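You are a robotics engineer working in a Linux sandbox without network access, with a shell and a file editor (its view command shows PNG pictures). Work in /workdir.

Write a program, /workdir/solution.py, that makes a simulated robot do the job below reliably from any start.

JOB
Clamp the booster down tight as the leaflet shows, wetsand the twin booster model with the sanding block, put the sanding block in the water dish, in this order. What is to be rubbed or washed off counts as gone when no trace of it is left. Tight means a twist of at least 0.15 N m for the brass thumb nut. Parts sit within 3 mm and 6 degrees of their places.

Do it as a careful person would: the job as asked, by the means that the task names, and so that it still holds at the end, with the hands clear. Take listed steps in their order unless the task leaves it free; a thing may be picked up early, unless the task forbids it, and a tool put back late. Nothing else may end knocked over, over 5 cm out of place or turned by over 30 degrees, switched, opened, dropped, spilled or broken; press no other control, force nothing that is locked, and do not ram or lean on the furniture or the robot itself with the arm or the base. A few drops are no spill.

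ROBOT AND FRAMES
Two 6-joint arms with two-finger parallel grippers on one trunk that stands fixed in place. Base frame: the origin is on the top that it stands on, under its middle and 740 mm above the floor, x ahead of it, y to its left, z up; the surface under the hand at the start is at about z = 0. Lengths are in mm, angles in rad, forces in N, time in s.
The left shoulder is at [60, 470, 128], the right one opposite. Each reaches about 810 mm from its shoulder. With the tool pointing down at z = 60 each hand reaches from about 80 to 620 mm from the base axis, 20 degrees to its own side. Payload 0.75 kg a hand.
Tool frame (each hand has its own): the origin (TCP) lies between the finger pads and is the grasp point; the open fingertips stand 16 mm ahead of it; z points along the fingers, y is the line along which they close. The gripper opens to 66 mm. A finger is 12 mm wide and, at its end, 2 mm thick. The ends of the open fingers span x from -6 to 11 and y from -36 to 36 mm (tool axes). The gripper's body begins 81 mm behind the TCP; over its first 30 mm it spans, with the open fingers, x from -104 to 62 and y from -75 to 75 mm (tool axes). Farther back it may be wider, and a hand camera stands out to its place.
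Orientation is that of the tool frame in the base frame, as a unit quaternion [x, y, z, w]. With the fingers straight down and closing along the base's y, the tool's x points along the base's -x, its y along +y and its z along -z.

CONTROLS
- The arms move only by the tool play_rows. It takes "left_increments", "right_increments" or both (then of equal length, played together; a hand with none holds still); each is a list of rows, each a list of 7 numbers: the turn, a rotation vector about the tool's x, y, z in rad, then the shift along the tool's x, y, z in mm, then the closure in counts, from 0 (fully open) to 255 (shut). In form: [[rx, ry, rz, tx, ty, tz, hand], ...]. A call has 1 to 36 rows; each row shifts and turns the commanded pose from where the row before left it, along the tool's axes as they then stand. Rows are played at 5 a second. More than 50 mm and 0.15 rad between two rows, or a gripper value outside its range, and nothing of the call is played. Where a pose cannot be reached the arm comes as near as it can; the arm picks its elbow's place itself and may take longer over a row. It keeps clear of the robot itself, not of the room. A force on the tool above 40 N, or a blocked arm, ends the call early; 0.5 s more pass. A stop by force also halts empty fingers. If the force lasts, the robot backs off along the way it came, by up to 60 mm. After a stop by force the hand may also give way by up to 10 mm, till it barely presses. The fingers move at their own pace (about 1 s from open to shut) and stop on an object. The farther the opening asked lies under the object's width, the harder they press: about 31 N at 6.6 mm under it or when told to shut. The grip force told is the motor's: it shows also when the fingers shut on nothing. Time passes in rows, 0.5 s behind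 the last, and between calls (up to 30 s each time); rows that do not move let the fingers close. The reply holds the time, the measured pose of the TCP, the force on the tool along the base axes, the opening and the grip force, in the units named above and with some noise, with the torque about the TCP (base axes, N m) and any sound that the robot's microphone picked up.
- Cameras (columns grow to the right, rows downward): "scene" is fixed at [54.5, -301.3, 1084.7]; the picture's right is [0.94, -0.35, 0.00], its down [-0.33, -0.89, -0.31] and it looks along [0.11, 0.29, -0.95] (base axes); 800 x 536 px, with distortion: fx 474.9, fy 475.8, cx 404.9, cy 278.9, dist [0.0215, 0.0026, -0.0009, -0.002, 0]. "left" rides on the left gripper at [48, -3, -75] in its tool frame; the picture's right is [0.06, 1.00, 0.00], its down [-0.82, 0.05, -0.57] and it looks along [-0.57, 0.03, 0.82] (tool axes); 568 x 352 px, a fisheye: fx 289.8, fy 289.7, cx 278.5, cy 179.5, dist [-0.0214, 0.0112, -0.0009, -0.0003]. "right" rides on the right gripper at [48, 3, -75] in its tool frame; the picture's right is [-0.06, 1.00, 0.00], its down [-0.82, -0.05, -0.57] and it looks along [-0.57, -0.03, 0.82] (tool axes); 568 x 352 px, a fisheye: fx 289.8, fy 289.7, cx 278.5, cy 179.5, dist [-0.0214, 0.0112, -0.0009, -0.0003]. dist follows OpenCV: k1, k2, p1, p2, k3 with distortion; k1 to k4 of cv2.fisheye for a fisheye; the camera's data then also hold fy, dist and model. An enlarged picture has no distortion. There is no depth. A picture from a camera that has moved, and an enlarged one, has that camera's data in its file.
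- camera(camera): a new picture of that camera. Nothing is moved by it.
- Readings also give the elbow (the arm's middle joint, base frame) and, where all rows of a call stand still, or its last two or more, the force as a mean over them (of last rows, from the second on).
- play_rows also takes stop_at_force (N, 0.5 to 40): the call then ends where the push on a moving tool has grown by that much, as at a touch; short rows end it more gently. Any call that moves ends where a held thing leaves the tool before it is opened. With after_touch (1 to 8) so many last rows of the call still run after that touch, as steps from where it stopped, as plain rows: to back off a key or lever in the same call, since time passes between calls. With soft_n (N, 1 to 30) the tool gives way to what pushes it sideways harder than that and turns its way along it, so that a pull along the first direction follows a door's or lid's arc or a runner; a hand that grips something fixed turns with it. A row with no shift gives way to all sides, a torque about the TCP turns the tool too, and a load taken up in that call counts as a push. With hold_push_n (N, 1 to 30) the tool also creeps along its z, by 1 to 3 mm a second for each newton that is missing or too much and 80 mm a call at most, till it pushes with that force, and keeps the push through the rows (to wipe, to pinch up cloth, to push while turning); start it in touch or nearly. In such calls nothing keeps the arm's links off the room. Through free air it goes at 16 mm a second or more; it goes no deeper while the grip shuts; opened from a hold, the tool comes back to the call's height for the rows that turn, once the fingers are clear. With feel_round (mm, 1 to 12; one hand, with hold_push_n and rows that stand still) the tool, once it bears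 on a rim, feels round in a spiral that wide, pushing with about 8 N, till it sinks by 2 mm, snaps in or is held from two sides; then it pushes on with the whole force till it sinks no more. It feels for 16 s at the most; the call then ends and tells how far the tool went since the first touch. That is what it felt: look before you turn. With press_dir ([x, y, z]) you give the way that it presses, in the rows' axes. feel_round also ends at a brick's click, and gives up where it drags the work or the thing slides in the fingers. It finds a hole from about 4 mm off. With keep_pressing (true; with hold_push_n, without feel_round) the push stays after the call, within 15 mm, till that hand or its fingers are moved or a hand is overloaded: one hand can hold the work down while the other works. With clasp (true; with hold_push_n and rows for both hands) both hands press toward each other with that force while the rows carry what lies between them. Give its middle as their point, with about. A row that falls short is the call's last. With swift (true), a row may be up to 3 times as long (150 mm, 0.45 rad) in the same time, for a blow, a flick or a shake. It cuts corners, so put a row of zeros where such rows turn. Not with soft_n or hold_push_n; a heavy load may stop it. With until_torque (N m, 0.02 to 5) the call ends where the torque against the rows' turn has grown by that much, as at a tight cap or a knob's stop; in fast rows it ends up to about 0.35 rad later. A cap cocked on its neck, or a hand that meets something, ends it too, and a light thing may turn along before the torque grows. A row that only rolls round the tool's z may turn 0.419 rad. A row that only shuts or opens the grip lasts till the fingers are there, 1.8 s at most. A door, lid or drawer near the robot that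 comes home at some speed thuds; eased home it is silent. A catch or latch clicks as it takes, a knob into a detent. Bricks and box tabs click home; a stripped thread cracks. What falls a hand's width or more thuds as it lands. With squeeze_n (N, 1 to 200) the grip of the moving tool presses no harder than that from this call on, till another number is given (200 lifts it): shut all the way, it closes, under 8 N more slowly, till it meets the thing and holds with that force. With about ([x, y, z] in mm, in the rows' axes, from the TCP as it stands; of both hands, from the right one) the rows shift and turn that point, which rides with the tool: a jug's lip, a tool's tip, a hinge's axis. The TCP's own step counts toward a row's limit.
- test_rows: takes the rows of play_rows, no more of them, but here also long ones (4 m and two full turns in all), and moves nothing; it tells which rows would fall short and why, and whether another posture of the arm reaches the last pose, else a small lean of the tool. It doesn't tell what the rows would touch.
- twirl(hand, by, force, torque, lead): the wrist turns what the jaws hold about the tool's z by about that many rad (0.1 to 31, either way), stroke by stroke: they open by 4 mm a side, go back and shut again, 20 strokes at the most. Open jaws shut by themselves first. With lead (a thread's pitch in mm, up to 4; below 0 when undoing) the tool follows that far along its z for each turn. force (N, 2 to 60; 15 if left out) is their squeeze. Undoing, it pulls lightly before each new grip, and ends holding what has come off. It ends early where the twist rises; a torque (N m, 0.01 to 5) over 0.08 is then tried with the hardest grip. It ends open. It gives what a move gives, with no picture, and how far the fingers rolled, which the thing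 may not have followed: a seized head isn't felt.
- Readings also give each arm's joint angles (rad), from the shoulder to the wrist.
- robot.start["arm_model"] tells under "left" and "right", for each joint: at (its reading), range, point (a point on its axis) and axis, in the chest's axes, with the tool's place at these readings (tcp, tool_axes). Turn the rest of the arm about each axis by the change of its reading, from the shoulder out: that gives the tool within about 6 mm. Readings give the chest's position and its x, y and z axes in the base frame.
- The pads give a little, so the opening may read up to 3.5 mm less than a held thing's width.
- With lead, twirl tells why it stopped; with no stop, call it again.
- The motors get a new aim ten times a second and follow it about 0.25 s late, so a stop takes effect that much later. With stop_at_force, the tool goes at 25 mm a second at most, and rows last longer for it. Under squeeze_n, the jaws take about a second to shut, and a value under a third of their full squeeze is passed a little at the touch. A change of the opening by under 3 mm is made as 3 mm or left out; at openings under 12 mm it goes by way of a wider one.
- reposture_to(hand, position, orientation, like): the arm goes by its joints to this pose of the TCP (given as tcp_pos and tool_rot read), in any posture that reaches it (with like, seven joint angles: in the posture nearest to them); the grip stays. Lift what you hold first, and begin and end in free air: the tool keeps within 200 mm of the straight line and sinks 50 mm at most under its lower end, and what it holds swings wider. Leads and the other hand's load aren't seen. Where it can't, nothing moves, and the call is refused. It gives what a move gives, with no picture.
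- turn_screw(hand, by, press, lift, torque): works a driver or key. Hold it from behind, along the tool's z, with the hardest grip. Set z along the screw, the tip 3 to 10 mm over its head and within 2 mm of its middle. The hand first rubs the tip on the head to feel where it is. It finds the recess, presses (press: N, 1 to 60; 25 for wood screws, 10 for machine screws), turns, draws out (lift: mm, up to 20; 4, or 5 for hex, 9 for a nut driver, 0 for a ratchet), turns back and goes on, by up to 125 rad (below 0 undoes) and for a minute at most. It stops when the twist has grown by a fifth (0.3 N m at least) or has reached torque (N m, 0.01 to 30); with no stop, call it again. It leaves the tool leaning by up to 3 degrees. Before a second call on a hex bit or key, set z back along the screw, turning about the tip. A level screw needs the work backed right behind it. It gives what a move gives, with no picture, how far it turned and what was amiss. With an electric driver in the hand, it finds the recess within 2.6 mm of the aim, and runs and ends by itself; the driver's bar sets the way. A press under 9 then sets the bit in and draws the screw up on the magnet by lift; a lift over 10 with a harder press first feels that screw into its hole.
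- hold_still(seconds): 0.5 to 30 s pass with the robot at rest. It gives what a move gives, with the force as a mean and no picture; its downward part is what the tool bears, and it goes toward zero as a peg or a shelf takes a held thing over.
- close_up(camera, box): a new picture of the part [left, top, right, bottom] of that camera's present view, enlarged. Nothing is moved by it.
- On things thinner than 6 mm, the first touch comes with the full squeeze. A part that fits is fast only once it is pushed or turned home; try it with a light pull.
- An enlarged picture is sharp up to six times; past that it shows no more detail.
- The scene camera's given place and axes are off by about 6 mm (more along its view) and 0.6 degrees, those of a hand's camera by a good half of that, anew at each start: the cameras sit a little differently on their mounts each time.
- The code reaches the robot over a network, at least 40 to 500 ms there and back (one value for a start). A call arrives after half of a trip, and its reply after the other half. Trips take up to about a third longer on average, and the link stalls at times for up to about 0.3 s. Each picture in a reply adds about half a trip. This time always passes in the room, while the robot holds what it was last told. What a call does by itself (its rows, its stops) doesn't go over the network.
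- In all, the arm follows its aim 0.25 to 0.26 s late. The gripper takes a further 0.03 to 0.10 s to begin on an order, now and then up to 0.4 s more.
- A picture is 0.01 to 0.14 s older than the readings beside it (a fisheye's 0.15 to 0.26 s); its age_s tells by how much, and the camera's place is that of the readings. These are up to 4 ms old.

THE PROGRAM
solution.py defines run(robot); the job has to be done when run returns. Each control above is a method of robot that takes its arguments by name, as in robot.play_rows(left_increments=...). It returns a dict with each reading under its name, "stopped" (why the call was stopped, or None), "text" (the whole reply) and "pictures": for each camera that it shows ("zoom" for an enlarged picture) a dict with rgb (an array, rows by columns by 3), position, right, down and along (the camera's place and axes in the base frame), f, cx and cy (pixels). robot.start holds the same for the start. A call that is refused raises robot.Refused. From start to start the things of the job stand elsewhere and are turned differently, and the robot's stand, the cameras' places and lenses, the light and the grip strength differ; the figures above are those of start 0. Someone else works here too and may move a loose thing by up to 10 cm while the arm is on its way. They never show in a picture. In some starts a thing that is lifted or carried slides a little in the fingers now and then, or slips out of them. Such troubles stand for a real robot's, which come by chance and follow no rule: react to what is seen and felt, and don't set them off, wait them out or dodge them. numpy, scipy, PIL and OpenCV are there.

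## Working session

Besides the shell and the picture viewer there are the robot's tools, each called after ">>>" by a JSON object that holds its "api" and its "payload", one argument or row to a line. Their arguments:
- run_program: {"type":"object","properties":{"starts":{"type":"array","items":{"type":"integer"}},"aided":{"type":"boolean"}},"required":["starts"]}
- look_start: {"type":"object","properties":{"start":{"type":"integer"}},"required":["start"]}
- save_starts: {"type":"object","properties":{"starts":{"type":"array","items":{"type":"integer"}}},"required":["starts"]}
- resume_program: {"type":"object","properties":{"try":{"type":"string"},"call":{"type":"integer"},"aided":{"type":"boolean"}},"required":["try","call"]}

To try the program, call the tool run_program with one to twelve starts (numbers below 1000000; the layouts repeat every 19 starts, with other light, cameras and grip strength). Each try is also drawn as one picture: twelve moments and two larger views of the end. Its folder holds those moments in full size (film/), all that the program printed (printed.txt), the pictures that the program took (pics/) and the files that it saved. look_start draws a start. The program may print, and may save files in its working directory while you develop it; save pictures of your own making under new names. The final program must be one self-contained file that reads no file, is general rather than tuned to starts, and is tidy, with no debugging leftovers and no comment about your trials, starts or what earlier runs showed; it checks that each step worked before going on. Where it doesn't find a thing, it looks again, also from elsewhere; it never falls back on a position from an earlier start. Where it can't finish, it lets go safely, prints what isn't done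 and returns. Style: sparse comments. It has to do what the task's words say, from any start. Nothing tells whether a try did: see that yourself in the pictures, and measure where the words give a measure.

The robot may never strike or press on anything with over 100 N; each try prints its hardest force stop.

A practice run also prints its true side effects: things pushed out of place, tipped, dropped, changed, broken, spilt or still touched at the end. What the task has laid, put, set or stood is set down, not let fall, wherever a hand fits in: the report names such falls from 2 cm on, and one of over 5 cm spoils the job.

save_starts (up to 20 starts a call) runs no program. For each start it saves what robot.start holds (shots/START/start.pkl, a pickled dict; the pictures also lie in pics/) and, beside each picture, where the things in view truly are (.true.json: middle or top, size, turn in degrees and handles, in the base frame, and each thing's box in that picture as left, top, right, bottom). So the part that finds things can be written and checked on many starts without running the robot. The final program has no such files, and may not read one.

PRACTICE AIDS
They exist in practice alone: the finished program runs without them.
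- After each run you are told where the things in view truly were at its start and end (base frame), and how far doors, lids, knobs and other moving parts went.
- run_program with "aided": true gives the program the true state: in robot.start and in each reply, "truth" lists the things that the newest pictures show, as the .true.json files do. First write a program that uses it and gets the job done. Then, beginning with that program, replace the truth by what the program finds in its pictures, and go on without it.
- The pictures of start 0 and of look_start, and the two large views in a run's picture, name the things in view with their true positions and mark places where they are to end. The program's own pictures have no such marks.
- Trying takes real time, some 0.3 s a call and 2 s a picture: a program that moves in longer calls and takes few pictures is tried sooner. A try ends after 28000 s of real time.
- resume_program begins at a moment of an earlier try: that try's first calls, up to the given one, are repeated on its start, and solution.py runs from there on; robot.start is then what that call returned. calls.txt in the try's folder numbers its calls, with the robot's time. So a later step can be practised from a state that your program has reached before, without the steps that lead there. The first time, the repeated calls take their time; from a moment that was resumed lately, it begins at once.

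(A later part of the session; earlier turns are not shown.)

```bash
cd /workdir; ls; ls src runs; cat src/a_geom.py
```

```text
calib.py
dev.py
mont.py
pics
runs
shots
show.py
solution.py
src
start0
t1.py
t2.py
t3.py
t4.py
t5.py
t6.py
t7.py
t8.py
v
runs:
002_start1
003_start1
004_start1
005_start1
006_start1
006_start3
007_start1
008_start1
009_start1
009_start3
009_start9

src:
a_geom.py
b_shapes.py
base0.py
c_vision.py
e_kin.py
x0.py
"""Assembles the sanding cradle, wet-sands the twin booster and leaves the block in the water dish."""
import itertools

import cv2
import numpy as np
from scipy import ndimage
from scipy.spatial import ConvexHull
from scipy.spatial.transform import Rotation

DEG = np.pi / 180
EX, EY, EZ = np.eye(3)


# ---------------------------------------------------------------- poses (4 x 4, mm)

def rot(vec):
    return Rotation.from_rotvec(np.array(vec, float)).as_matrix()


def rotvec(R):
    return Rotation.from_matrix(R[:3, :3]).as_rotvec()


def pose(p=(0, 0, 0), R=None):
    T = np.eye(4)
    T[:3, 3] = p
    if R is not None:
        T[:3, :3] = R
    return T


def shift(x=0.0, y=0.0, z=0.0):
    return pose((x, y, z))


def turn(axis, angle):
    return pose(R=rot(np.asarray(axis) * angle))


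def inv(T):
    return pose(-T[:3, :3].T @ T[:3, 3], T[:3, :3].T)


def apply(T, P):
    return np.asarray(P, float) @ T[:3, :3].T + T[:3, 3]


def norm(v):
    return np.linalg.norm(v, axis=-1)


def unit(v):
    return v / np.maximum(norm(v), 1e-9)[..., None]


def moved(T, d):
    return pose(T[:3, 3] + d, T[:3, :3])


def nudged(T, x):
    """T shifted by x[:3] and turned about its own origin by x[3:], both in the outer axes."""
    return pose(T[:3, 3] + x[:3], rot(x[3:]) @ T[:3, :3])


def offset(T, origin):
    return np.r_[T[:3, 3] - origin[:3, 3], rotvec(T[:3, :3] @ origin[:3, :3].T)]


def heading(T):
    return np.arctan2(T[1, 0], T[0, 0])


def slope(v):
    return np.arccos(np.clip(v[2], -1, 1))


def wrap(a, period=2 * np.pi):
    return (a + period / 2) % period - period / 2


# ---------------------------------------------------------------- shapes

class Shape:
    """Edges with their two face normals, for matching, and convex solids, for hiding and clearance."""

    def __init__(self):
        self.rows, self.solids, self.corners = [], [], []

    def edge(self, a, b, n1, n2, weight=1.0):
        """A weight of 0 marks a crease of a round face, seen only as an outline."""
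        self.rows.append(np.r_[a, b, unit(np.array(n1, float)), unit(np.array(n2, float)), weight])

    def solid(self, points):
        self.solids.append(np.unique(ConvexHull(points).equations.round(4), axis=0))
        self.corners.append(np.array(points, float))
        return self

    def prism(self, outline, x0, x1, pieces=None, weight=1.0):
        """An anticlockwise outline in (y, z), drawn out along x."""
        pts = [np.array([0.0, y, z]) for y, z in outline]
        normals = [np.cross(b - a, EX) for a, b in zip(pts, pts[1:] + pts[:1])]
        for i, (a, b) in enumerate(zip(pts, pts[1:] + pts[:1])):
            self.edge(a + x0 * EX, b + x0 * EX, normals[i], -EX, weight)
            self.edge(a + x1 * EX, b + x1 * EX, normals[i], EX, weight)
            sharp = unit(normals[i - 1]) @ unit(normals[i]) < 0.3
            self.edge(a + x0 * EX, a + x1 * EX, normals[i - 1], normals[i], weight * sharp)
        for piece in pieces or [outline]:
            self.solid([(x, y, z) for x in (x0, x1) for y, z in piece])
        return self

    def box(self, x0, x1, y0, y1, z0, z1, weight=1.0):
        return self.prism([(y0, z0), (y1, z0), (y1, z1), (y0, z1)], x0, x1, weight=weight)

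    def lathe(self, profile, at=np.eye(4), sides=32, solid=True):
        """Rows of (radius, height, edge weight), from bottom to top, turned about the z of `at`."""
        ang = np.arange(sides + 1) * 2 * np.pi / sides
        out = np.c_[np.cos(ang), np.sin(ang), 0 * ang] @ at[:3, :3].T
        mid, up = unit(out[:-1] + out[1:]), at[:3, 2]
        rings = [at[:3, 3] + out * r * (1 + 3.3 / sides ** 2) + up * h for r, h, _ in profile]
        faces = [np.tile(-up, (sides, 1))]
        faces += [mid * (b[1] - a[1]) - up * (b[0] - a[0]) for a, b in zip(profile, profile[1:])]
        faces += [np.tile(up, (sides, 1))]
        for k, i in itertools.product(range(len(profile)), range(sides)):
            self.edge(rings[k][i], rings[k][i + 1], faces[k][i], faces[k + 1][i], profile[k][2])
            if k and profile[k][1] != profile[k - 1][1]:
                self.edge(rings[k - 1][i], rings[k][i], faces[k][i - 1], faces[k][i], 0)
        if solid:
            self.solid(np.vstack([ring[:-1:sides // 8] for ring in rings]))
        return self

    def rim(self, radius, z, facing, weight=2.0):
        """The mouth of a hole on the z axis."""
        ang = np.arange(25) * np.pi / 12
        ring = np.c_[np.cos(ang), np.sin(ang), 0 * ang] * radius * 1.006 + z * EZ
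        for a, b in zip(ring, ring[1:]):
            self.edge(a, b, facing * EZ, facing * EZ, weight)
        return self

    def done(self, gains=(0.6, 1.0, 1.0)):
        """gains: how much brightness and the two colour ratios count at its edges."""
        self.gains = np.array(gains, np.float32)
        table = np.array(self.rows).reshape(-1, 13)
        self.a, self.b, self.n1, self.n2 = (table[:, i:i + 3] for i in (0, 3, 6, 9))
        self.weight = table[:, 12]
        self.points = np.vstack(self.corners)
        self.lo, self.hi = self.points.min(0), self.points.max(0)
        self.centre = (self.lo + self.hi) / 2
        return self

    def hides(self, P, eye, grow=-0.25):
        """Which of the points P this shape hides from the eye (all in its own frame)."""
        hidden = np.zeros(len(P), bool)
        for planes in self.solids:
            f0 = P @ planes[:, :3].T + planes[:, 3] - grow
            f1 = planes[:, :3] @ eye + planes[:, 3] - grow
            t = f0 / np.where(np.abs(f0 - f1) < 1e-9, 1e-9, f0 - f1)
            enter = np.where(f0 > 0, np.where(f1 > 0, 2.0, t), 0.0).max(1)
            leave = np.where((f0 <= 0) & (f1 > 0), t, 1.0).min(1)
            hidden |= enter < leave
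        return hidden

    def distance(self, P):
        """A lower bound of the distance of each point from the shape, negative inside."""
        return np.min([(P @ planes[:, :3].T + planes[:, 3]).max(1) for planes in self.solids], axis=0)

    def seen_edges(self, eye):
        view = eye - self.a
        front1, front2 = (self.n1 * view).sum(1) > 0, (self.n2 * view).sum(1) > 0
        outline = front1 != front2
        keep = outline | (front1 & (self.weight > 0))
        weight = np.where(outline, np.maximum(self.weight, 1.0), self.weight * 0.7)
        return self.a[keep], self.b[keep], weight[keep]
```

```bash
cd /workdir; cat src/b_shapes.py src/c_vision.py src/e_kin.py
```

```text
# ---------------------------------------------------------------- the things (origin: middle of the underside)

BOARD_TOP = 8.0
PLATE_TOP = 14.0
STUD_X = 95.0
STUD_TIP = 88.0
PIN_TIP = 34.0
TUBE_Y, TUBE_R = 22.5, 15.0
SADDLE_SEAT, BOOSTER_SEAT, BAR_SEAT, NUT_SEAT = PLATE_TOP, 26.9, 48.5, 70.4
GREY = (1.0, 0.5, 0.5)


def plate_shape():
    s, top = Shape().box(-130, 130, -54.9, 54.9, 0, PLATE_TOP), PLATE_TOP
    signs = list(itertools.product((-1, 1), repeat=2))
    for x in (-STUD_X, 0, STUD_X):
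        tip = STUD_TIP if x else PIN_TIP
        s.lathe([(2.95, top, 1), (2.95, tip - 1, 0), (2.2, tip, 0)], shift(x), 16)
        for a, b in signs:
            s.lathe([(2.9, top, 1), (2.9, top + 4.6, 0), (1.5, top + 6, 0)], shift(x + a * 10.6, b * 33.8), 16)
    for a, b in signs:
        s.lathe([(3.9, top, 1), (3.9, top + 32.5, 0), (2, top + 34.4, 0)], shift(a * 118, b * 22.45), 16)
    return s.done(GREY)


def saddle_shape():
    half = [(42, 0), (42, 20.9), (37, 20.9), (27.8, 11.9), (17.1, 11.9), (7.9, 20.9)]
    outline = half + [(-y, z) for y, z in half[::-1]]
    horn = [(42, 11.9), (42, 20.9), (37, 20.9), (27.8, 11.9)]
    pieces = [[(-42, 0), (42, 0), (42, 11.9), (-42, 11.9)], horn, [(-y, z) for y, z in horn], outline[4:8]]
    return Shape().prism(outline, -7, 7, pieces).rim(3.5, 20.9, 1).rim(3.5, 0, -1).done()


def bar_shape():
    half = [(37.1, 12), (37.1, 0), (42, 0), (42, 22)]
    foot = [(37.1, 0), (42, 0), (42, 12), (37.1, 12)]
    pieces = [[(-42, 12), (42, 12), (42, 22), (-42, 22)], foot, [(-y, z) for y, z in foot]]
    s = Shape().prism(half + [(-y, z) for y, z in half[::-1]], -7, 7, pieces)
    s.box(-6.3, 6.3, 13.5, 31.5, 8.4, 12, 0).box(-6.3, 6.3, -31.5, -13.5, 8.4, 12, 0)
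    return s.rim(3.85, 22, 1).rim(3.85, 12, -1).done()


def nut_shape():
    s = Shape().lathe([(6.5, 0, 1), (6.5, 5, 0)]).lathe([(12.2, 5, 0), (12.9, 5.6, 0), (12.9, 14.4, 0), (12.2, 15, 1)])
    return s.rim(3.7, 15, 1).rim(3.3, 0, -1, 1).done()


def booster_shape():
    s = Shape()
    for y in (-TUBE_Y, TUBE_Y):
        s.lathe([(13, -111, 1), (15.1, -107.5, 0), (15.1, 97, 0), (13.2, 111.4, 1)],
                shift(0, y, TUBE_R) @ turn(EY, np.pi / 2))
    for x in (-66, 82):
        for dx in (-6.2, 6.2):
            s.edge((x + dx, -8, 20), (x + dx, 8, 20), EZ, np.sign(dx) * EX, 2)
        s.solid(list(itertools.product((x - 6, x + 6), (-8, 8), (10, 20))))
        s.solid(list(itertools.product((x - 6, x + 6), (-2, 2), (20, 33))))
    return s.done(GREY)


def finger_shape(gap, length=30.0):
    s = Shape()
    for k in (-1, 1):
        tip = np.array([[5, 0, 16], [-5, 0, 16], [-5, 1.7, 16], [5, 1.7, 16]])
        back = tip + np.array([[6.3, 0, -30], [-9.8, 2.7, -30], [-9.8, 13.1, -30], [6.3, 13.1, -30]]) * length / 30
        tip, back = (tip + gap / 2 * EY) * [1, k, 1], (back + gap / 2 * EY) * [1, k, 1]
        normals = [np.cross(tip[(i + 1) % 4] - tip[i], back[i] - tip[i]) for i in range(4)]
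        normals = [n * np.sign(n @ (tip[i] - np.vstack([tip, back]).mean(0))) for i, n in enumerate(normals)]
        for i in range(4):
            s.edge(tip[i], tip[(i + 1) % 4], normals[i], EZ, 0)
            s.edge(tip[i], back[i], normals[i - 1], normals[i], 0)
        s.solid(np.vstack([tip, back]))
    return s.done(GREY)


SHAPES = {
    "plate": plate_shape(),
    "saddle": saddle_shape(),
    "bar": bar_shape(),
    "nut": nut_shape(),
    "booster": booster_shape(),
    "block": Shape().box(-22, 22, -14, 14, 4.2, 23.7).box(-22, 22, -14, 14, 0, 4.2, 0).done(),
    "dish": Shape().lathe([(49, 0, 1), (53.5, 32, 1)], sides=48).rim(50.3, 32, 1, 1).done((1, 1, 1)),
    "board": Shape().box(-400, 400, -160, 160, 0, BOARD_TOP).done(),
}


# ---------------------------------------------------------------- pictures

class View:
    """One picture with its camera. T is the camera's pose in the base frame."""

    def __init__(self, pic):
        u, _, vt = np.linalg.svd(np.column_stack([pic["right"], pic["down"], pic["along"]]))
        self.T = pose(pic["position"], u @ vt)
        self.rgb = np.asarray(pic["rgb"])
        self.size = np.array(self.rgb.shape[1::-1])
        self.f = np.array([pic["f"], pic.get("fy", pic["f"])], float)
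        self.c = np.array([pic["cx"], pic["cy"]], float)
        self.model, self.dist = pic.get("model"), pic.get("dist")
        self.blockers = []
        self._smooth = None

    def pixels(self, P):
        """Pixels of points given in the base frame."""
        C = (np.asarray(P, float) - self.T[:3, 3]) @ self.T[:3, :3]
        xy = C[..., :2] / np.maximum(C[..., 2:], 1e-3)
        if self.model == "fisheye":
            r = np.maximum(norm(xy), 1e-9)[..., None]
            a = np.arctan(r)
            xy = xy * a * np.polyval([*self.dist[::-1], 1], a * a) / r
        elif self.model:
            k1, k2, p1, p2, k3 = self.dist
            x, y = xy[..., 0], xy[..., 1]
            r2 = x * x + y * y
            k = np.polyval([k3, k2, k1, 1], r2)
            xy = np.stack([x * k + 2 * p1 * x * y + p2 * (r2 + 2 * x * x),
                           y * k + 2 * p2 * x * y + p1 * (r2 + 2 * y * y)], -1)
        return xy * self.f + self.c

    def inside(self, uv, margin=2):
        return ((uv >= margin) & (uv <= self.size - 1 - margin)).all(-1)

    def scale(self, p):
        """Pixels per mm near the point p."""
        return self.f[0] / max((p - self.T[:3, 3]) @ self.T[:3, 2], 20.0)

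    def hidden(self, P):
        out = np.zeros(len(P), bool)
        for shape, T, grow in self.blockers:
            out |= shape.hides(apply(inv(T), P), apply(inv(T), self.T[:3, 3]), grow)
        return out

    @property
    def smooth(self):
        if self._smooth is None:
            self._smooth = cv2.GaussianBlur(self.rgb.astype(np.float32), (0, 0), 0.7)
        return self._smooth


def tones(rgb):
    """Log brightness and two log colour ratios: a shadow changes little but the first."""
    return np.log(rgb + 28) @ np.array([[1 / 3, 1.6, 0], [1 / 3, -1.6, 1.2], [1 / 3, 0, -1.2]], np.float32)


def sample(image, uv):
    uv = uv.astype(np.float32)
    return cv2.remap(image, uv[..., 0], uv[..., 1], cv2.INTER_LINEAR, borderMode=cv2.BORDER_REPLICATE)


def edge_points(view, shape, T, count=420):
    """Evenly spread visible edge points (shape frame), their tangents and weights."""
    eye = apply(inv(T), view.T[:3, 3])
    a, b, weight = shape.seen_edges(eye)
    span = norm(np.cross(b - a, unit((a + b) / 2 - eye))) / norm((a + b) / 2 - eye) * weight
    total = np.r_[0, np.cumsum(span)]
    at = (np.arange(count) + 0.5) / count * total[-1]
    i = np.clip(np.searchsorted(total, at) - 1, 0, len(a) - 1)
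    P = a[i] + (b - a)[i] * ((at - total[i]) / np.maximum(span[i], 1e-12))[:, None]
    world = apply(T, P)
    keep = view.inside(view.pixels(world), 3) & ((world - view.T[:3, 3]) @ view.T[:3, 2] > 15)
    keep &= ~shape.hides(P, eye) & ~view.hidden(world)
    return P[keep], unit(b - a)[i][keep], np.minimum(weight[i][keep], 1.0)


def edge_frames(view, T, P, tangent):
    uv = view.pixels(apply(T, P))
    along = unit(view.pixels(apply(T, P + 0.1 * tangent)) - uv)
    return uv, along, along[:, ::-1] * [1, -1]


def edge_peaks(view, uv, along, across, reach, gains, keep=4):
    """The clearest picture edges across each model edge: signed distances (px) and clarity (0 to 1)."""
    s = np.arange(-reach - 2, reach + 3, dtype=float)
    grid = uv[:, None] + s[None, :, None] * across[:, None]
    lines = [sample(view.smooth, grid + k * along[:, None]) for k in (-1.5, 0, 1.5)]
    mean = sum(lines) / 3
    step, tone = norm(mean[:, 2:] - mean[:, :-2]), tones(mean)
    before, here, after = step[:, :-2], step[:, 1:-1], step[:, 2:]
    contrast = norm((tone[:, 3:-1] - tone[:, 1:-3]) * gains)
    sideways = norm((tones(lines[2]) - tones(lines[0]))[:, 2:-2] * gains)
    strength = np.maximum(contrast - 0.7 * sideways - 0.012, 0) * ((here >= before) & (here > after))
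    fine = 0.5 * (before - after) / np.minimum(before - 2 * here + after, -1e-9)
    place = s[2:-2] + np.clip(fine, -0.5, 0.5)
    best = np.argsort(-strength, axis=1)[:, :keep]
    strength = np.take_along_axis(strength, best, 1)
    return np.take_along_axis(place, best, 1), strength ** 2 / (strength ** 2 + 0.07 ** 2)


def pixel_rates(view, T, P, across):
    """How far each edge point moves across its edge (px) per unit of a nudge of T."""
    world = apply(T, P)
    uv = view.pixels(world)
    rates = np.stack([((view.pixels(world + 0.05 * e) - uv) * across).sum(1) / 0.05 for e in np.eye(3)], 1)
    return np.c_[rates, np.cross(world - T[:3, 3], rates)]


class Fit:
    def __init__(self, T, score=0.0, count=0, spread=None):
        self.T, self.score, self.count = T, score, count
        self.spread = np.full(6, 99.0) if spread is None else spread


def fit_edges(view, shape, T, prior, reaches=(16, 8, 4, 3), anchor=None, count=420):
    """Refines the pose T on the picture's edges. prior: 6 x 6 information of the offset from the anchor."""
    anchor = T if anchor is None else anchor
    for reach in reaches:
        P, tangent, weight = edge_points(view, shape, T, count)
        if len(P) < 12:
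            return Fit(T)
        uv, along, across = edge_frames(view, T, P, tangent)
        place, clarity = edge_peaks(view, uv, along, across, reach, shape.gains, 4 if reach < 10 else 6)
        J, x, start = pixel_rates(view, T, P, across), np.zeros(6), offset(T, anchor)
        for sigma in np.geomspace(reach * 0.55, max(reach * 0.16, 0.6), 7):
            miss = place - (J @ x)[:, None]
            like = clarity * np.exp(-0.5 * (miss / sigma) ** 2)
            share = like / (like.sum(1, keepdims=True) + 0.15) * weight[:, None] * 0.2 / sigma ** 2
            H = (J * share.sum(1)[:, None]).T @ J + prior
            x = x + np.linalg.solve(H, J.T @ (share * miss).sum(1) - prior @ (start + x))
        T = nudged(T, x)
    miss = place - (J @ x)[:, None]
    hit = (clarity * np.exp(-0.5 * (miss / 1.0) ** 2)).max(1)
    return Fit(T, hit @ weight / weight.sum(), len(P) / count, np.sqrt(np.diag(np.linalg.inv(H))))


def belief(mm, degrees, axes=np.eye(3)):
    """Information matrix from standard deviations along the given axes."""
    sigma = np.r_[np.broadcast_to(mm, 3), np.broadcast_to(degrees, 3) * DEG]
    both = np.kron(np.eye(2), axes)
    return both @ np.diag(sigma ** -2.0) @ both.T


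# ---------------------------------------------------------------- arm geometry

JOINTS = [0, 1, 3, 4, 5, 6]
DOWN = np.diag([-1.0, 1.0, -1.0])


def screw(axis, point, angle):
    K = np.array([[0, -axis[2], axis[1]], [axis[2], 0, -axis[0]], [-axis[1], axis[0], 0]])
    R = np.eye(3) + np.sin(angle) * K + (1 - np.cos(angle)) * K @ K
    return pose(point - R @ point, R)


def angle_about(axis, a, b):
    a, b = a - axis * (axis @ a), b - axis * (axis @ b)
    return np.arctan2(axis @ np.cross(a, b), a @ b)


class Chain:
    """Six joints: a turntable, two parallel hinges and a ball wrist."""

    def __init__(self, model, chest):
        self.range = np.array(model["range"], float)[JOINTS]
        self.axes = unit(np.array(model["axis"], float)[JOINTS]) @ chest[:3, :3].T
        self.points = apply(chest, np.array(model["point"], float)[JOINTS])
        u, _, vt = np.linalg.svd(np.array(model["tool_axes"], float).T)
        self.tool = chest @ pose(model["tcp"], u @ vt)
        links = self.links(-np.array(model["at"], float)[JOINTS])
        self.axes = np.array([T[:3, :3] @ a for T, a in zip(links, self.axes)])
        self.points = np.array([apply(T, p) for T, p in zip(links, self.points)])
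        self.tool = links[-1] @ self.tool
        self.shoulder, self.wrist = self.points[1], apply(inv(self.tool), self.points[4])
        self.upper, self.fore = self.points[2] - self.points[1], self.points[4] - self.points[2]
        self.span = norm(self.upper) + norm(self.fore)

    def links(self, q):
        return list(itertools.accumulate(map(screw, self.axes, self.points, q), np.matmul))

    def forward(self, q):
        return self.links(q)[-1] @ self.tool

    def jacobian(self, q):
        links = self.links(q)
        tip = (links[-1] @ self.tool)[:3, 3]
        axes = np.array([T[:3, :3] @ a for T, a in zip(links, self.axes)])
        points = np.array([apply(T, p) for T, p in zip(links, self.points)])
        return np.vstack([np.cross(axes, tip - points).T, axes.T])

    def slack(self, T):
        """How much farther the wrist could be stretched out, in mm."""
        return self.span - norm(apply(T, self.wrist) - self.shoulder)

    def inverse(self, T, margin=0.03):
        """Joint angles with the elbow up and the wrist bent down, or None."""
        if self.slack(T) < 3:
            return None
        a, w = self.axes, apply(T, self.wrist) - self.shoulder
        q = np.zeros(6)
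        q[0] = angle_about(a[0], EX, w)
        w = screw(a[0], np.zeros(3), -q[0])[:3, :3] @ w
        bend = (w @ w - self.upper @ self.upper - self.fore @ self.fore) / (2 * norm(self.upper) * norm(self.fore))
        q[2] = np.arccos(np.clip(bend, -1, 1)) * np.sign(a[2][1]) - angle_about(a[2], self.upper, self.fore)
        q[1] = angle_about(a[1], self.upper + screw(a[2], np.zeros(3), q[2])[:3, :3] @ self.fore, w)
        R = self.links(q[:3])[-1][:3, :3].T @ T[:3, :3] @ self.tool[:3, :3].T
        spin = R @ a[5]
        q[4] = np.arccos(np.clip(spin @ a[5], -1, 1))
        q[3] = angle_about(a[3], screw(a[4], np.zeros(3), q[4])[:3, :3] @ a[5], spin)
        rest = (screw(a[3], np.zeros(3), q[3]) @ screw(a[4], np.zeros(3), q[4]))[:3, :3].T @ R
        q[5] = angle_about(a[5], a[4], rest @ a[4])
        return q if ((q > self.range[:, 0] + margin) & (q < self.range[:, 1] - margin)).all() else None
```

```bash
cd /workdir; cat src/base0.py src/x0.py; cat dev.py; cat solution.py | tail -120
```

```text
import numpy as np, cv2, pickle, time
from scipy.spatial.transform import Rotation as Rot
np.set_printoptions(precision=2,suppress=True,linewidth=200)
def rv(v): return Rot.from_rotvec(v).as_matrix()
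def logr(R): return Rot.from_matrix(R).as_rotvec()
DOWN=np.diag([-1.,1,-1])
def down(yaw,pitch=0.):
    return rv([0,0,np.radians(yaw)])@rv([0,np.radians(pitch),0])@DOWN
class Arm:
    def __init__(s,robot,name,st):
        s.r=robot;s.n=name;s.upd(st);s.cp=s.p.copy();s.cR=s.R.copy();s.g=0
    def upd(s,st):
        s.st=st;s.p=np.array(st[s.n+'_tcp_pos'],float);s.R=Rot.from_quat(st[s.n+'_tool_rot']).as_matrix()
        s.q=np.array(st[s.n+'_joint angles']);s.f=np.array(st[s.n+'_force']);s.gap=st[s.n+'_finger_gap']
    def rows(s,p,R,step=30,ang=.12):
        w=logr(s.cR.T@R);d=np.array(p)-s.cp
        n=int(max(1,np.ceil(np.linalg.norm(d)/step),np.ceil(np.linalg.norm(w)/ang)))
        out=[];Rc=s.cR
        for i in range(n):
            out.append([*(w/n),*(Rc.T@d/n),s.g]);Rc=Rc@rv(w/n)
        return out
    def go(s,p,R=None,step=30,ang=.12,**kw):
        R=s.cR if R is None else R
        rows=s.rows(p,R,step,ang)
        for i in range(0,len(rows),36):
            st=s.r.play_rows(**{s.n+'_increments':[[float(x) for x in r] for r in rows[i:i+36]]},**kw)
        s.upd(st);s.cp=np.array(p,float);s.cR=R
        print(s.n,'cmd',s.cp,'err',s.p-s.cp,np.degrees(logr(s.R@s.cR.T)),'f',s.f,'gap',s.gap,st['stopped'],'t',st['t'])
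        return st
    def grip(s,g,**kw):
        s.g=g
        st=s.r.play_rows(**{s.n+'_increments':[[0,0,0,0,0,0,g]]},**kw);s.upd(st)
        print(s.n,'grip',g,s.gap,st[s.n+'_grip_force'],'t',st['t'])
        return st
def proj(pic,P):
    d=np.array(P,float)-pic['position']
    x,y,z=d@pic['right'],d@pic['down'],d@pic['along']
    if pic.get('model')=='fisheye':
        r=np.hypot(x,y);th=np.arctan2(r,z)
        return pic['cx']+pic['f']*th*x/r, pic['cy']+pic['f']*th*y/r
    return pic['cx']+pic['f']*x/z, pic['cy']+pic['f']*y/z
import pickle
np.set_printoptions(precision=2,suppress=True,linewidth=200)
MOUNT={'left':pose((48,-2.93,-74.7),rot(np.array([-28.07,-26.4,83.62])*DEG)),'right':pose((48,2.93,-74.7),rot(np.array([-26.84,-28.52,90.24])*DEG))}
LOG=[]
def down(p,yaw,pitch=0.,roll=0.):
    return pose(p,rot(EZ*yaw*DEG)@rot(EY*pitch*DEG)@rot(EX*roll*DEG)@DOWN)
class XArm:
    def __init__(s,robot,n):
        s.r=robot;s.n=n;s.chain=Chain(robot.start['arm_model'][n],shift(0,0,128));s.upd(robot.start);s.aim=s.T.copy();s.g=0
    def upd(s,st,tag=''):
        s.st=st;s.T=pose(st[s.n+'_tcp_pos'],Rotation.from_quat(st[s.n+'_tool_rot']).as_matrix())
        s.q=np.array(st[s.n+'_joint angles'])[JOINTS]
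        if hasattr(s,'aim'): LOG.append(dict(n=s.n,tag=tag,aim=s.aim.copy(),T=s.T,q=s.q,f=np.r_[st[s.n+'_force'],st[s.n+'_wrist_torque']],t=st['t'],stopped=st['stopped'],short='short' in st['text']))
    def play(s,Ts,tag='',**kw):
        rows=[]
        for T in Ts:
            D=inv(s.aim)@T;rows.append([float(x) for x in (*rotvec(D),*D[:3,3])]+[s.g]);s.aim=T
        for i in range(0,len(rows),36):
            st=s.r.play_rows(**{s.n+'_increments':rows[i:i+36]},**kw)
            if 'short' in st['text']: print([l for l in st['text'].split('\n') if 'short' in l])
        s.upd(st,tag)
    def goq(s,q1,tag=''):
        q0=s.chain.inverse(s.aim,0)
        for n in range(1,200):
            Ts=[s.chain.forward(q0+(q1-q0)*k/n) for k in range(n+1)]
            if all(norm(offset(a,b)[:3])<35 and norm(offset(a,b)[3:])<.14 for a,b in zip(Ts,Ts[1:])): break
        s.play(Ts[1:],tag)
    def go(s,T,tag=''):
        q=s.chain.inverse(T)
        if q is None: print('unreachable');return False
        s.goq(q,tag);return True
    def wait(s,t,tag='wait'): s.upd(s.r.hold_still(seconds=t),tag)
import json,glob,os,sys,pickle,time
import numpy as np
from PIL import Image
np.set_printoptions(precision=2,suppress=True,linewidth=200)
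def load_src(pattern='/workdir/src/[a-y]_*.py'):
    src=''.join(open(f).read() for f in sorted(glob.glob(pattern)))
    g={'__name__':'sol'}
    exec(compile(src,'sol','exec'),g)
    return g
globals().update({k:v for k,v in load_src().items() if not k.startswith('__')})
def loadpic(path):
    j=json.load(open(path.replace('.png','.json')))
    j['rgb']=np.array(Image.open(path).convert('RGB'))
    return j
def V(run,n):
    return View(loadpic(glob.glob(f'/workdir/runs/{run}*/pics/{n:03d}_*.png')[0]))
def draw(view,items,k=1,img=None):
    img=cv2.resize(view.rgb,None,fx=k,fy=k,interpolation=cv2.INTER_CUBIC) if img is None else img
    cols=[(255,0,0),(0,255,0),(255,0,255),(0,255,255),(255,255,0)]
    for i,(shape,T) in enumerate(items):
        P,t,w=edge_points(view,shape,T,700)
        for u in view.pixels(apply(T,P)):
            x,y=np.round((u+.5)*k-.5).astype(int)
            img[max(y,0):y+1+(k>1),max(x,0):x+1+(k>1)]=cols[i%5]
    return img
def sheet(imgs,out,cols=3,w=None):
    if w: imgs=[cv2.resize(i,(w,int(i.shape[0]*w/i.shape[1])),interpolation=cv2.INTER_AREA) for i in imgs]
    W=max(i.shape[1] for i in imgs);H=max(i.shape[0] for i in imgs)
    rows=(len(imgs)+cols-1)//cols
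    M=np.zeros((H*rows,W*cols,3),np.uint8)
    for k,i in enumerate(imgs): M[(k//cols)*H:(k//cols)*H+i.shape[0],(k%cols)*W:(k%cols)*W+i.shape[1]]=i
    Image.fromarray(M).save(out)
def rectify(view,T,o,ex,ey,xr,yr,k=10,grid=5):
    xs=np.arange(xr[0],xr[1],1/k);ys=np.arange(yr[1],yr[0],-1/k)
    P=np.array(o,float)+xs[None,:,None]*np.array(ex)+ys[:,None,None]*np.array(ey)
    im=sample(view.rgb,view.pixels(apply(T,P))).copy()
    for x in range(int(np.ceil(xr[0]/grid))*grid,int(xr[1]),grid):
        c=int(round((x-xr[0])*k));im[::4,c]=(255,0,0)
        if x%(2*grid)==0: cv2.putText(im,str(x),(c+2,12),0,.4,(255,0,0),1)
    for y in range(int(np.floor(yr[1]/grid))*grid,int(yr[0]),-grid):
        c=int(round((yr[1]-y)*k));im[min(c,len(im)-1),::4]=(255,0,0)
        if y%(2*grid)==0: cv2.putText(im,str(y),(2,c-2),0,.4,(255,0,0),1)
    return im
def fmt(T):
    return f"p={T[:3,3]} ypr={Rotation.from_matrix(T[:3,:3]).as_euler('ZYX',degrees=True)}"

class Chain:
    """Six joints: a turntable, two parallel hinges and a ball wrist."""

    def __init__(self, model, chest):
        self.range = np.array(model["range"], float)[JOINTS]
        self.axes = unit(np.array(model["axis"], float)[JOINTS]) @ chest[:3, :3].T
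        self.points = apply(chest, np.array(model["point"], float)[JOINTS])
        u, _, vt = np.linalg.svd(np.array(model["tool_axes"], float).T)
        self.tool = chest @ pose(model["tcp"], u @ vt)
        links = self.links(-np.array(model["at"], float)[JOINTS])
        self.axes = np.array([T[:3, :3] @ a for T, a in zip(links, self.axes)])
        self.points = np.array([apply(T, p) for T, p in zip(links, self.points)])
        self.tool = links[-1] @ self.tool
        self.shoulder, self.wrist = self.points[1], apply(inv(self.tool), self.points[4])
        self.upper, self.fore = self.points[2] - self.points[1], self.points[4] - self.points[2]
        self.span = norm(self.upper) + norm(self.fore)

    def links(self, q):
        return list(itertools.accumulate(map(screw, self.axes, self.points, q), np.matmul))

    def forward(self, q):
        return self.links(q)[-1] @ self.tool

    def jacobian(self, q):
        links = self.links(q)
        tip = (links[-1] @ self.tool)[:3, 3]
        axes = np.array([T[:3, :3] @ a for T, a in zip(links, self.axes)])
        points = np.array([apply(T, p) for T, p in zip(links, self.points)])
        return np.vstack([np.cross(axes, tip - points).T, axes.T])

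    def slack(self, T):
        """How much farther the wrist could be stretched out, in mm."""
        return self.span - norm(apply(T, self.wrist) - self.shoulder)

    def inverse(self, T, margin=0.03):
        """Joint angles with the elbow up and the wrist bent down, or None."""
        if self.slack(T) < 3:
            return None
        a, w = self.axes, apply(T, self.wrist) - self.shoulder
        q = np.zeros(6)
        q[0] = angle_about(a[0], EX, w)
        w = screw(a[0], np.zeros(3), -q[0])[:3, :3] @ w
        bend = (w @ w - self.upper @ self.upper - self.fore @ self.fore) / (2 * norm(self.upper) * norm(self.fore))
        q[2] = np.arccos(np.clip(bend, -1, 1)) * np.sign(a[2][1]) - angle_about(a[2], self.upper, self.fore)
        q[1] = angle_about(a[1], self.upper + screw(a[2], np.zeros(3), q[2])[:3, :3] @ self.fore, w)
        R = self.links(q[:3])[-1][:3, :3].T @ T[:3, :3] @ self.tool[:3, :3].T
        spin = R @ a[5]
        q[4] = np.arccos(np.clip(spin @ a[5], -1, 1))
        q[3] = angle_about(a[3], screw(a[4], np.zeros(3), q[4])[:3, :3] @ a[5], spin)
        rest = (screw(a[3], np.zeros(3), q[3]) @ screw(a[4], np.zeros(3), q[4]))[:3, :3].T @ R
        q[5] = angle_about(a[5], a[4], rest @ a[4])
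        return q if ((q > self.range[:, 0] + margin) & (q < self.range[:, 1] - margin)).all() else None

import pickle
np.set_printoptions(precision=2,suppress=True,linewidth=200)
MOUNT={'left':pose((48,-2.93,-74.7),rot(np.array([-28.07,-26.4,83.62])*DEG)),'right':pose((48,2.93,-74.7),rot(np.array([-26.84,-28.52,90.24])*DEG))}
LOG=[]
def down(p,yaw,pitch=0.,roll=0.):
    return pose(p,rot(EZ*yaw*DEG)@rot(EY*pitch*DEG)@rot(EX*roll*DEG)@DOWN)
class XArm:
    def __init__(s,robot,n):
        s.r=robot;s.n=n;s.chain=Chain(robot.start['arm_model'][n],shift(0,0,128));s.upd(robot.start);s.aim=s.T.copy();s.g=0
    def upd(s,st,tag=''):
        s.st=st;s.T=pose(st[s.n+'_tcp_pos'],Rotation.from_quat(st[s.n+'_tool_rot']).as_matrix())
        s.q=np.array(st[s.n+'_joint angles'])[JOINTS]
        if hasattr(s,'aim'): LOG.append(dict(n=s.n,tag=tag,aim=s.aim.copy(),T=s.T,q=s.q,f=np.r_[st[s.n+'_force'],st[s.n+'_wrist_torque']],t=st['t'],stopped=st['stopped'],short='short' in st['text']))
    def play(s,Ts,tag='',**kw):
        rows=[]
        for T in Ts:
            D=inv(s.aim)@T;rows.append([float(x) for x in (*rotvec(D),*D[:3,3])]+[s.g]);s.aim=T
        for i in range(0,len(rows),36):
            st=s.r.play_rows(**{s.n+'_increments':rows[i:i+36]},**kw)
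            if 'short' in st['text']: print([l for l in st['text'].split('\n') if 'short' in l])
        s.upd(st,tag)
    def goq(s,q1,tag=''):
        q0=s.chain.inverse(s.aim,0)
        for n in range(1,200):
            Ts=[s.chain.forward(q0+(q1-q0)*k/n) for k in range(n+1)]
            if all(norm(offset(a,b)[:3])<35 and norm(offset(a,b)[3:])<.14 for a,b in zip(Ts,Ts[1:])): break
        s.play(Ts[1:],tag)
    def go(s,T,tag=''):
        q=s.chain.inverse(T)
        if q is None: print('unreachable');return False
        s.goq(q,tag);return True
    def wait(s,t,tag='wait'): s.upd(s.r.hold_still(seconds=t),tag)
def run(robot):
    L,R=XArm(robot,'left'),XArm(robot,'right')
    rng=np.random.default_rng(1)
    shots=[]
    tr={t['name']:t for t in robot.start['truth']}
    L.go(down((250,420,220),0));R.go(down((280,-400,220),0))
    def shot(a,kind):
        a.wait(.5)
        z=robot.close_up(camera=a.n,box=[90,10,470,250])['pictures']['zoom']
        shots.append(dict(n=a.n,kind=kind,pic=z,T=a.T,q=a.q,aim=a.aim))
    for a,kind,c in ((L,'booster',tr['twin booster model']['centre']),(R,'plate',tr['cradle plate']['centre'])):
        base=down((c[0]-20,c[1],170),0)
        for d in ((0,0,-30),(0,0,0),(30,0,0),(0,0,0),(0,30,0),(0,0,0)):
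            a.go(moved(base,d),'creep')
            for t in (.5,.5,1,2,4): a.wait(t,'creep')
        n=0
        while n<(18 if a is L else 26):
            yaw=rng.uniform(-130,130)+(-40 if a is L else 50)
            T=down((c[0]+rng.uniform(-70,70),c[1]+rng.uniform(-50,50),rng.uniform(135,230)-(40 if a is L else 0)),yaw,rng.uniform(-15,15)*(n%2),rng.uniform(-15,15)*(n%2))
            T=T@shift(-20)
            if T[0,3]>440 or a.chain.inverse(T,.1) is None: continue
            a.go(T,'rand');shot(a,kind);n+=1
        a.go(base)
        q=a.chain.inverse(a.aim)
        for d in (-1.6,-.8,0,.8,1.6):
            a.goq(q+[0,0,0,0,0,d],'roll');shot(a,kind)
        a.go(base)
        for j in range(6):
            for sg in (1,-1):
                for k in range(6):
                    q=a.chain.inverse(a.aim);q[j]+=sg*(.005 if j<3 else .008)
                    a.play([a.chain.forward(q)],f'step{j}')
        a.go(down((250,420 if a is L else -400,220),0))
    pickle.dump(dict(log=LOG,shots=shots,model=robot.start['arm_model'],truth=robot.start['truth']),open('data.pkl','wb'))
```

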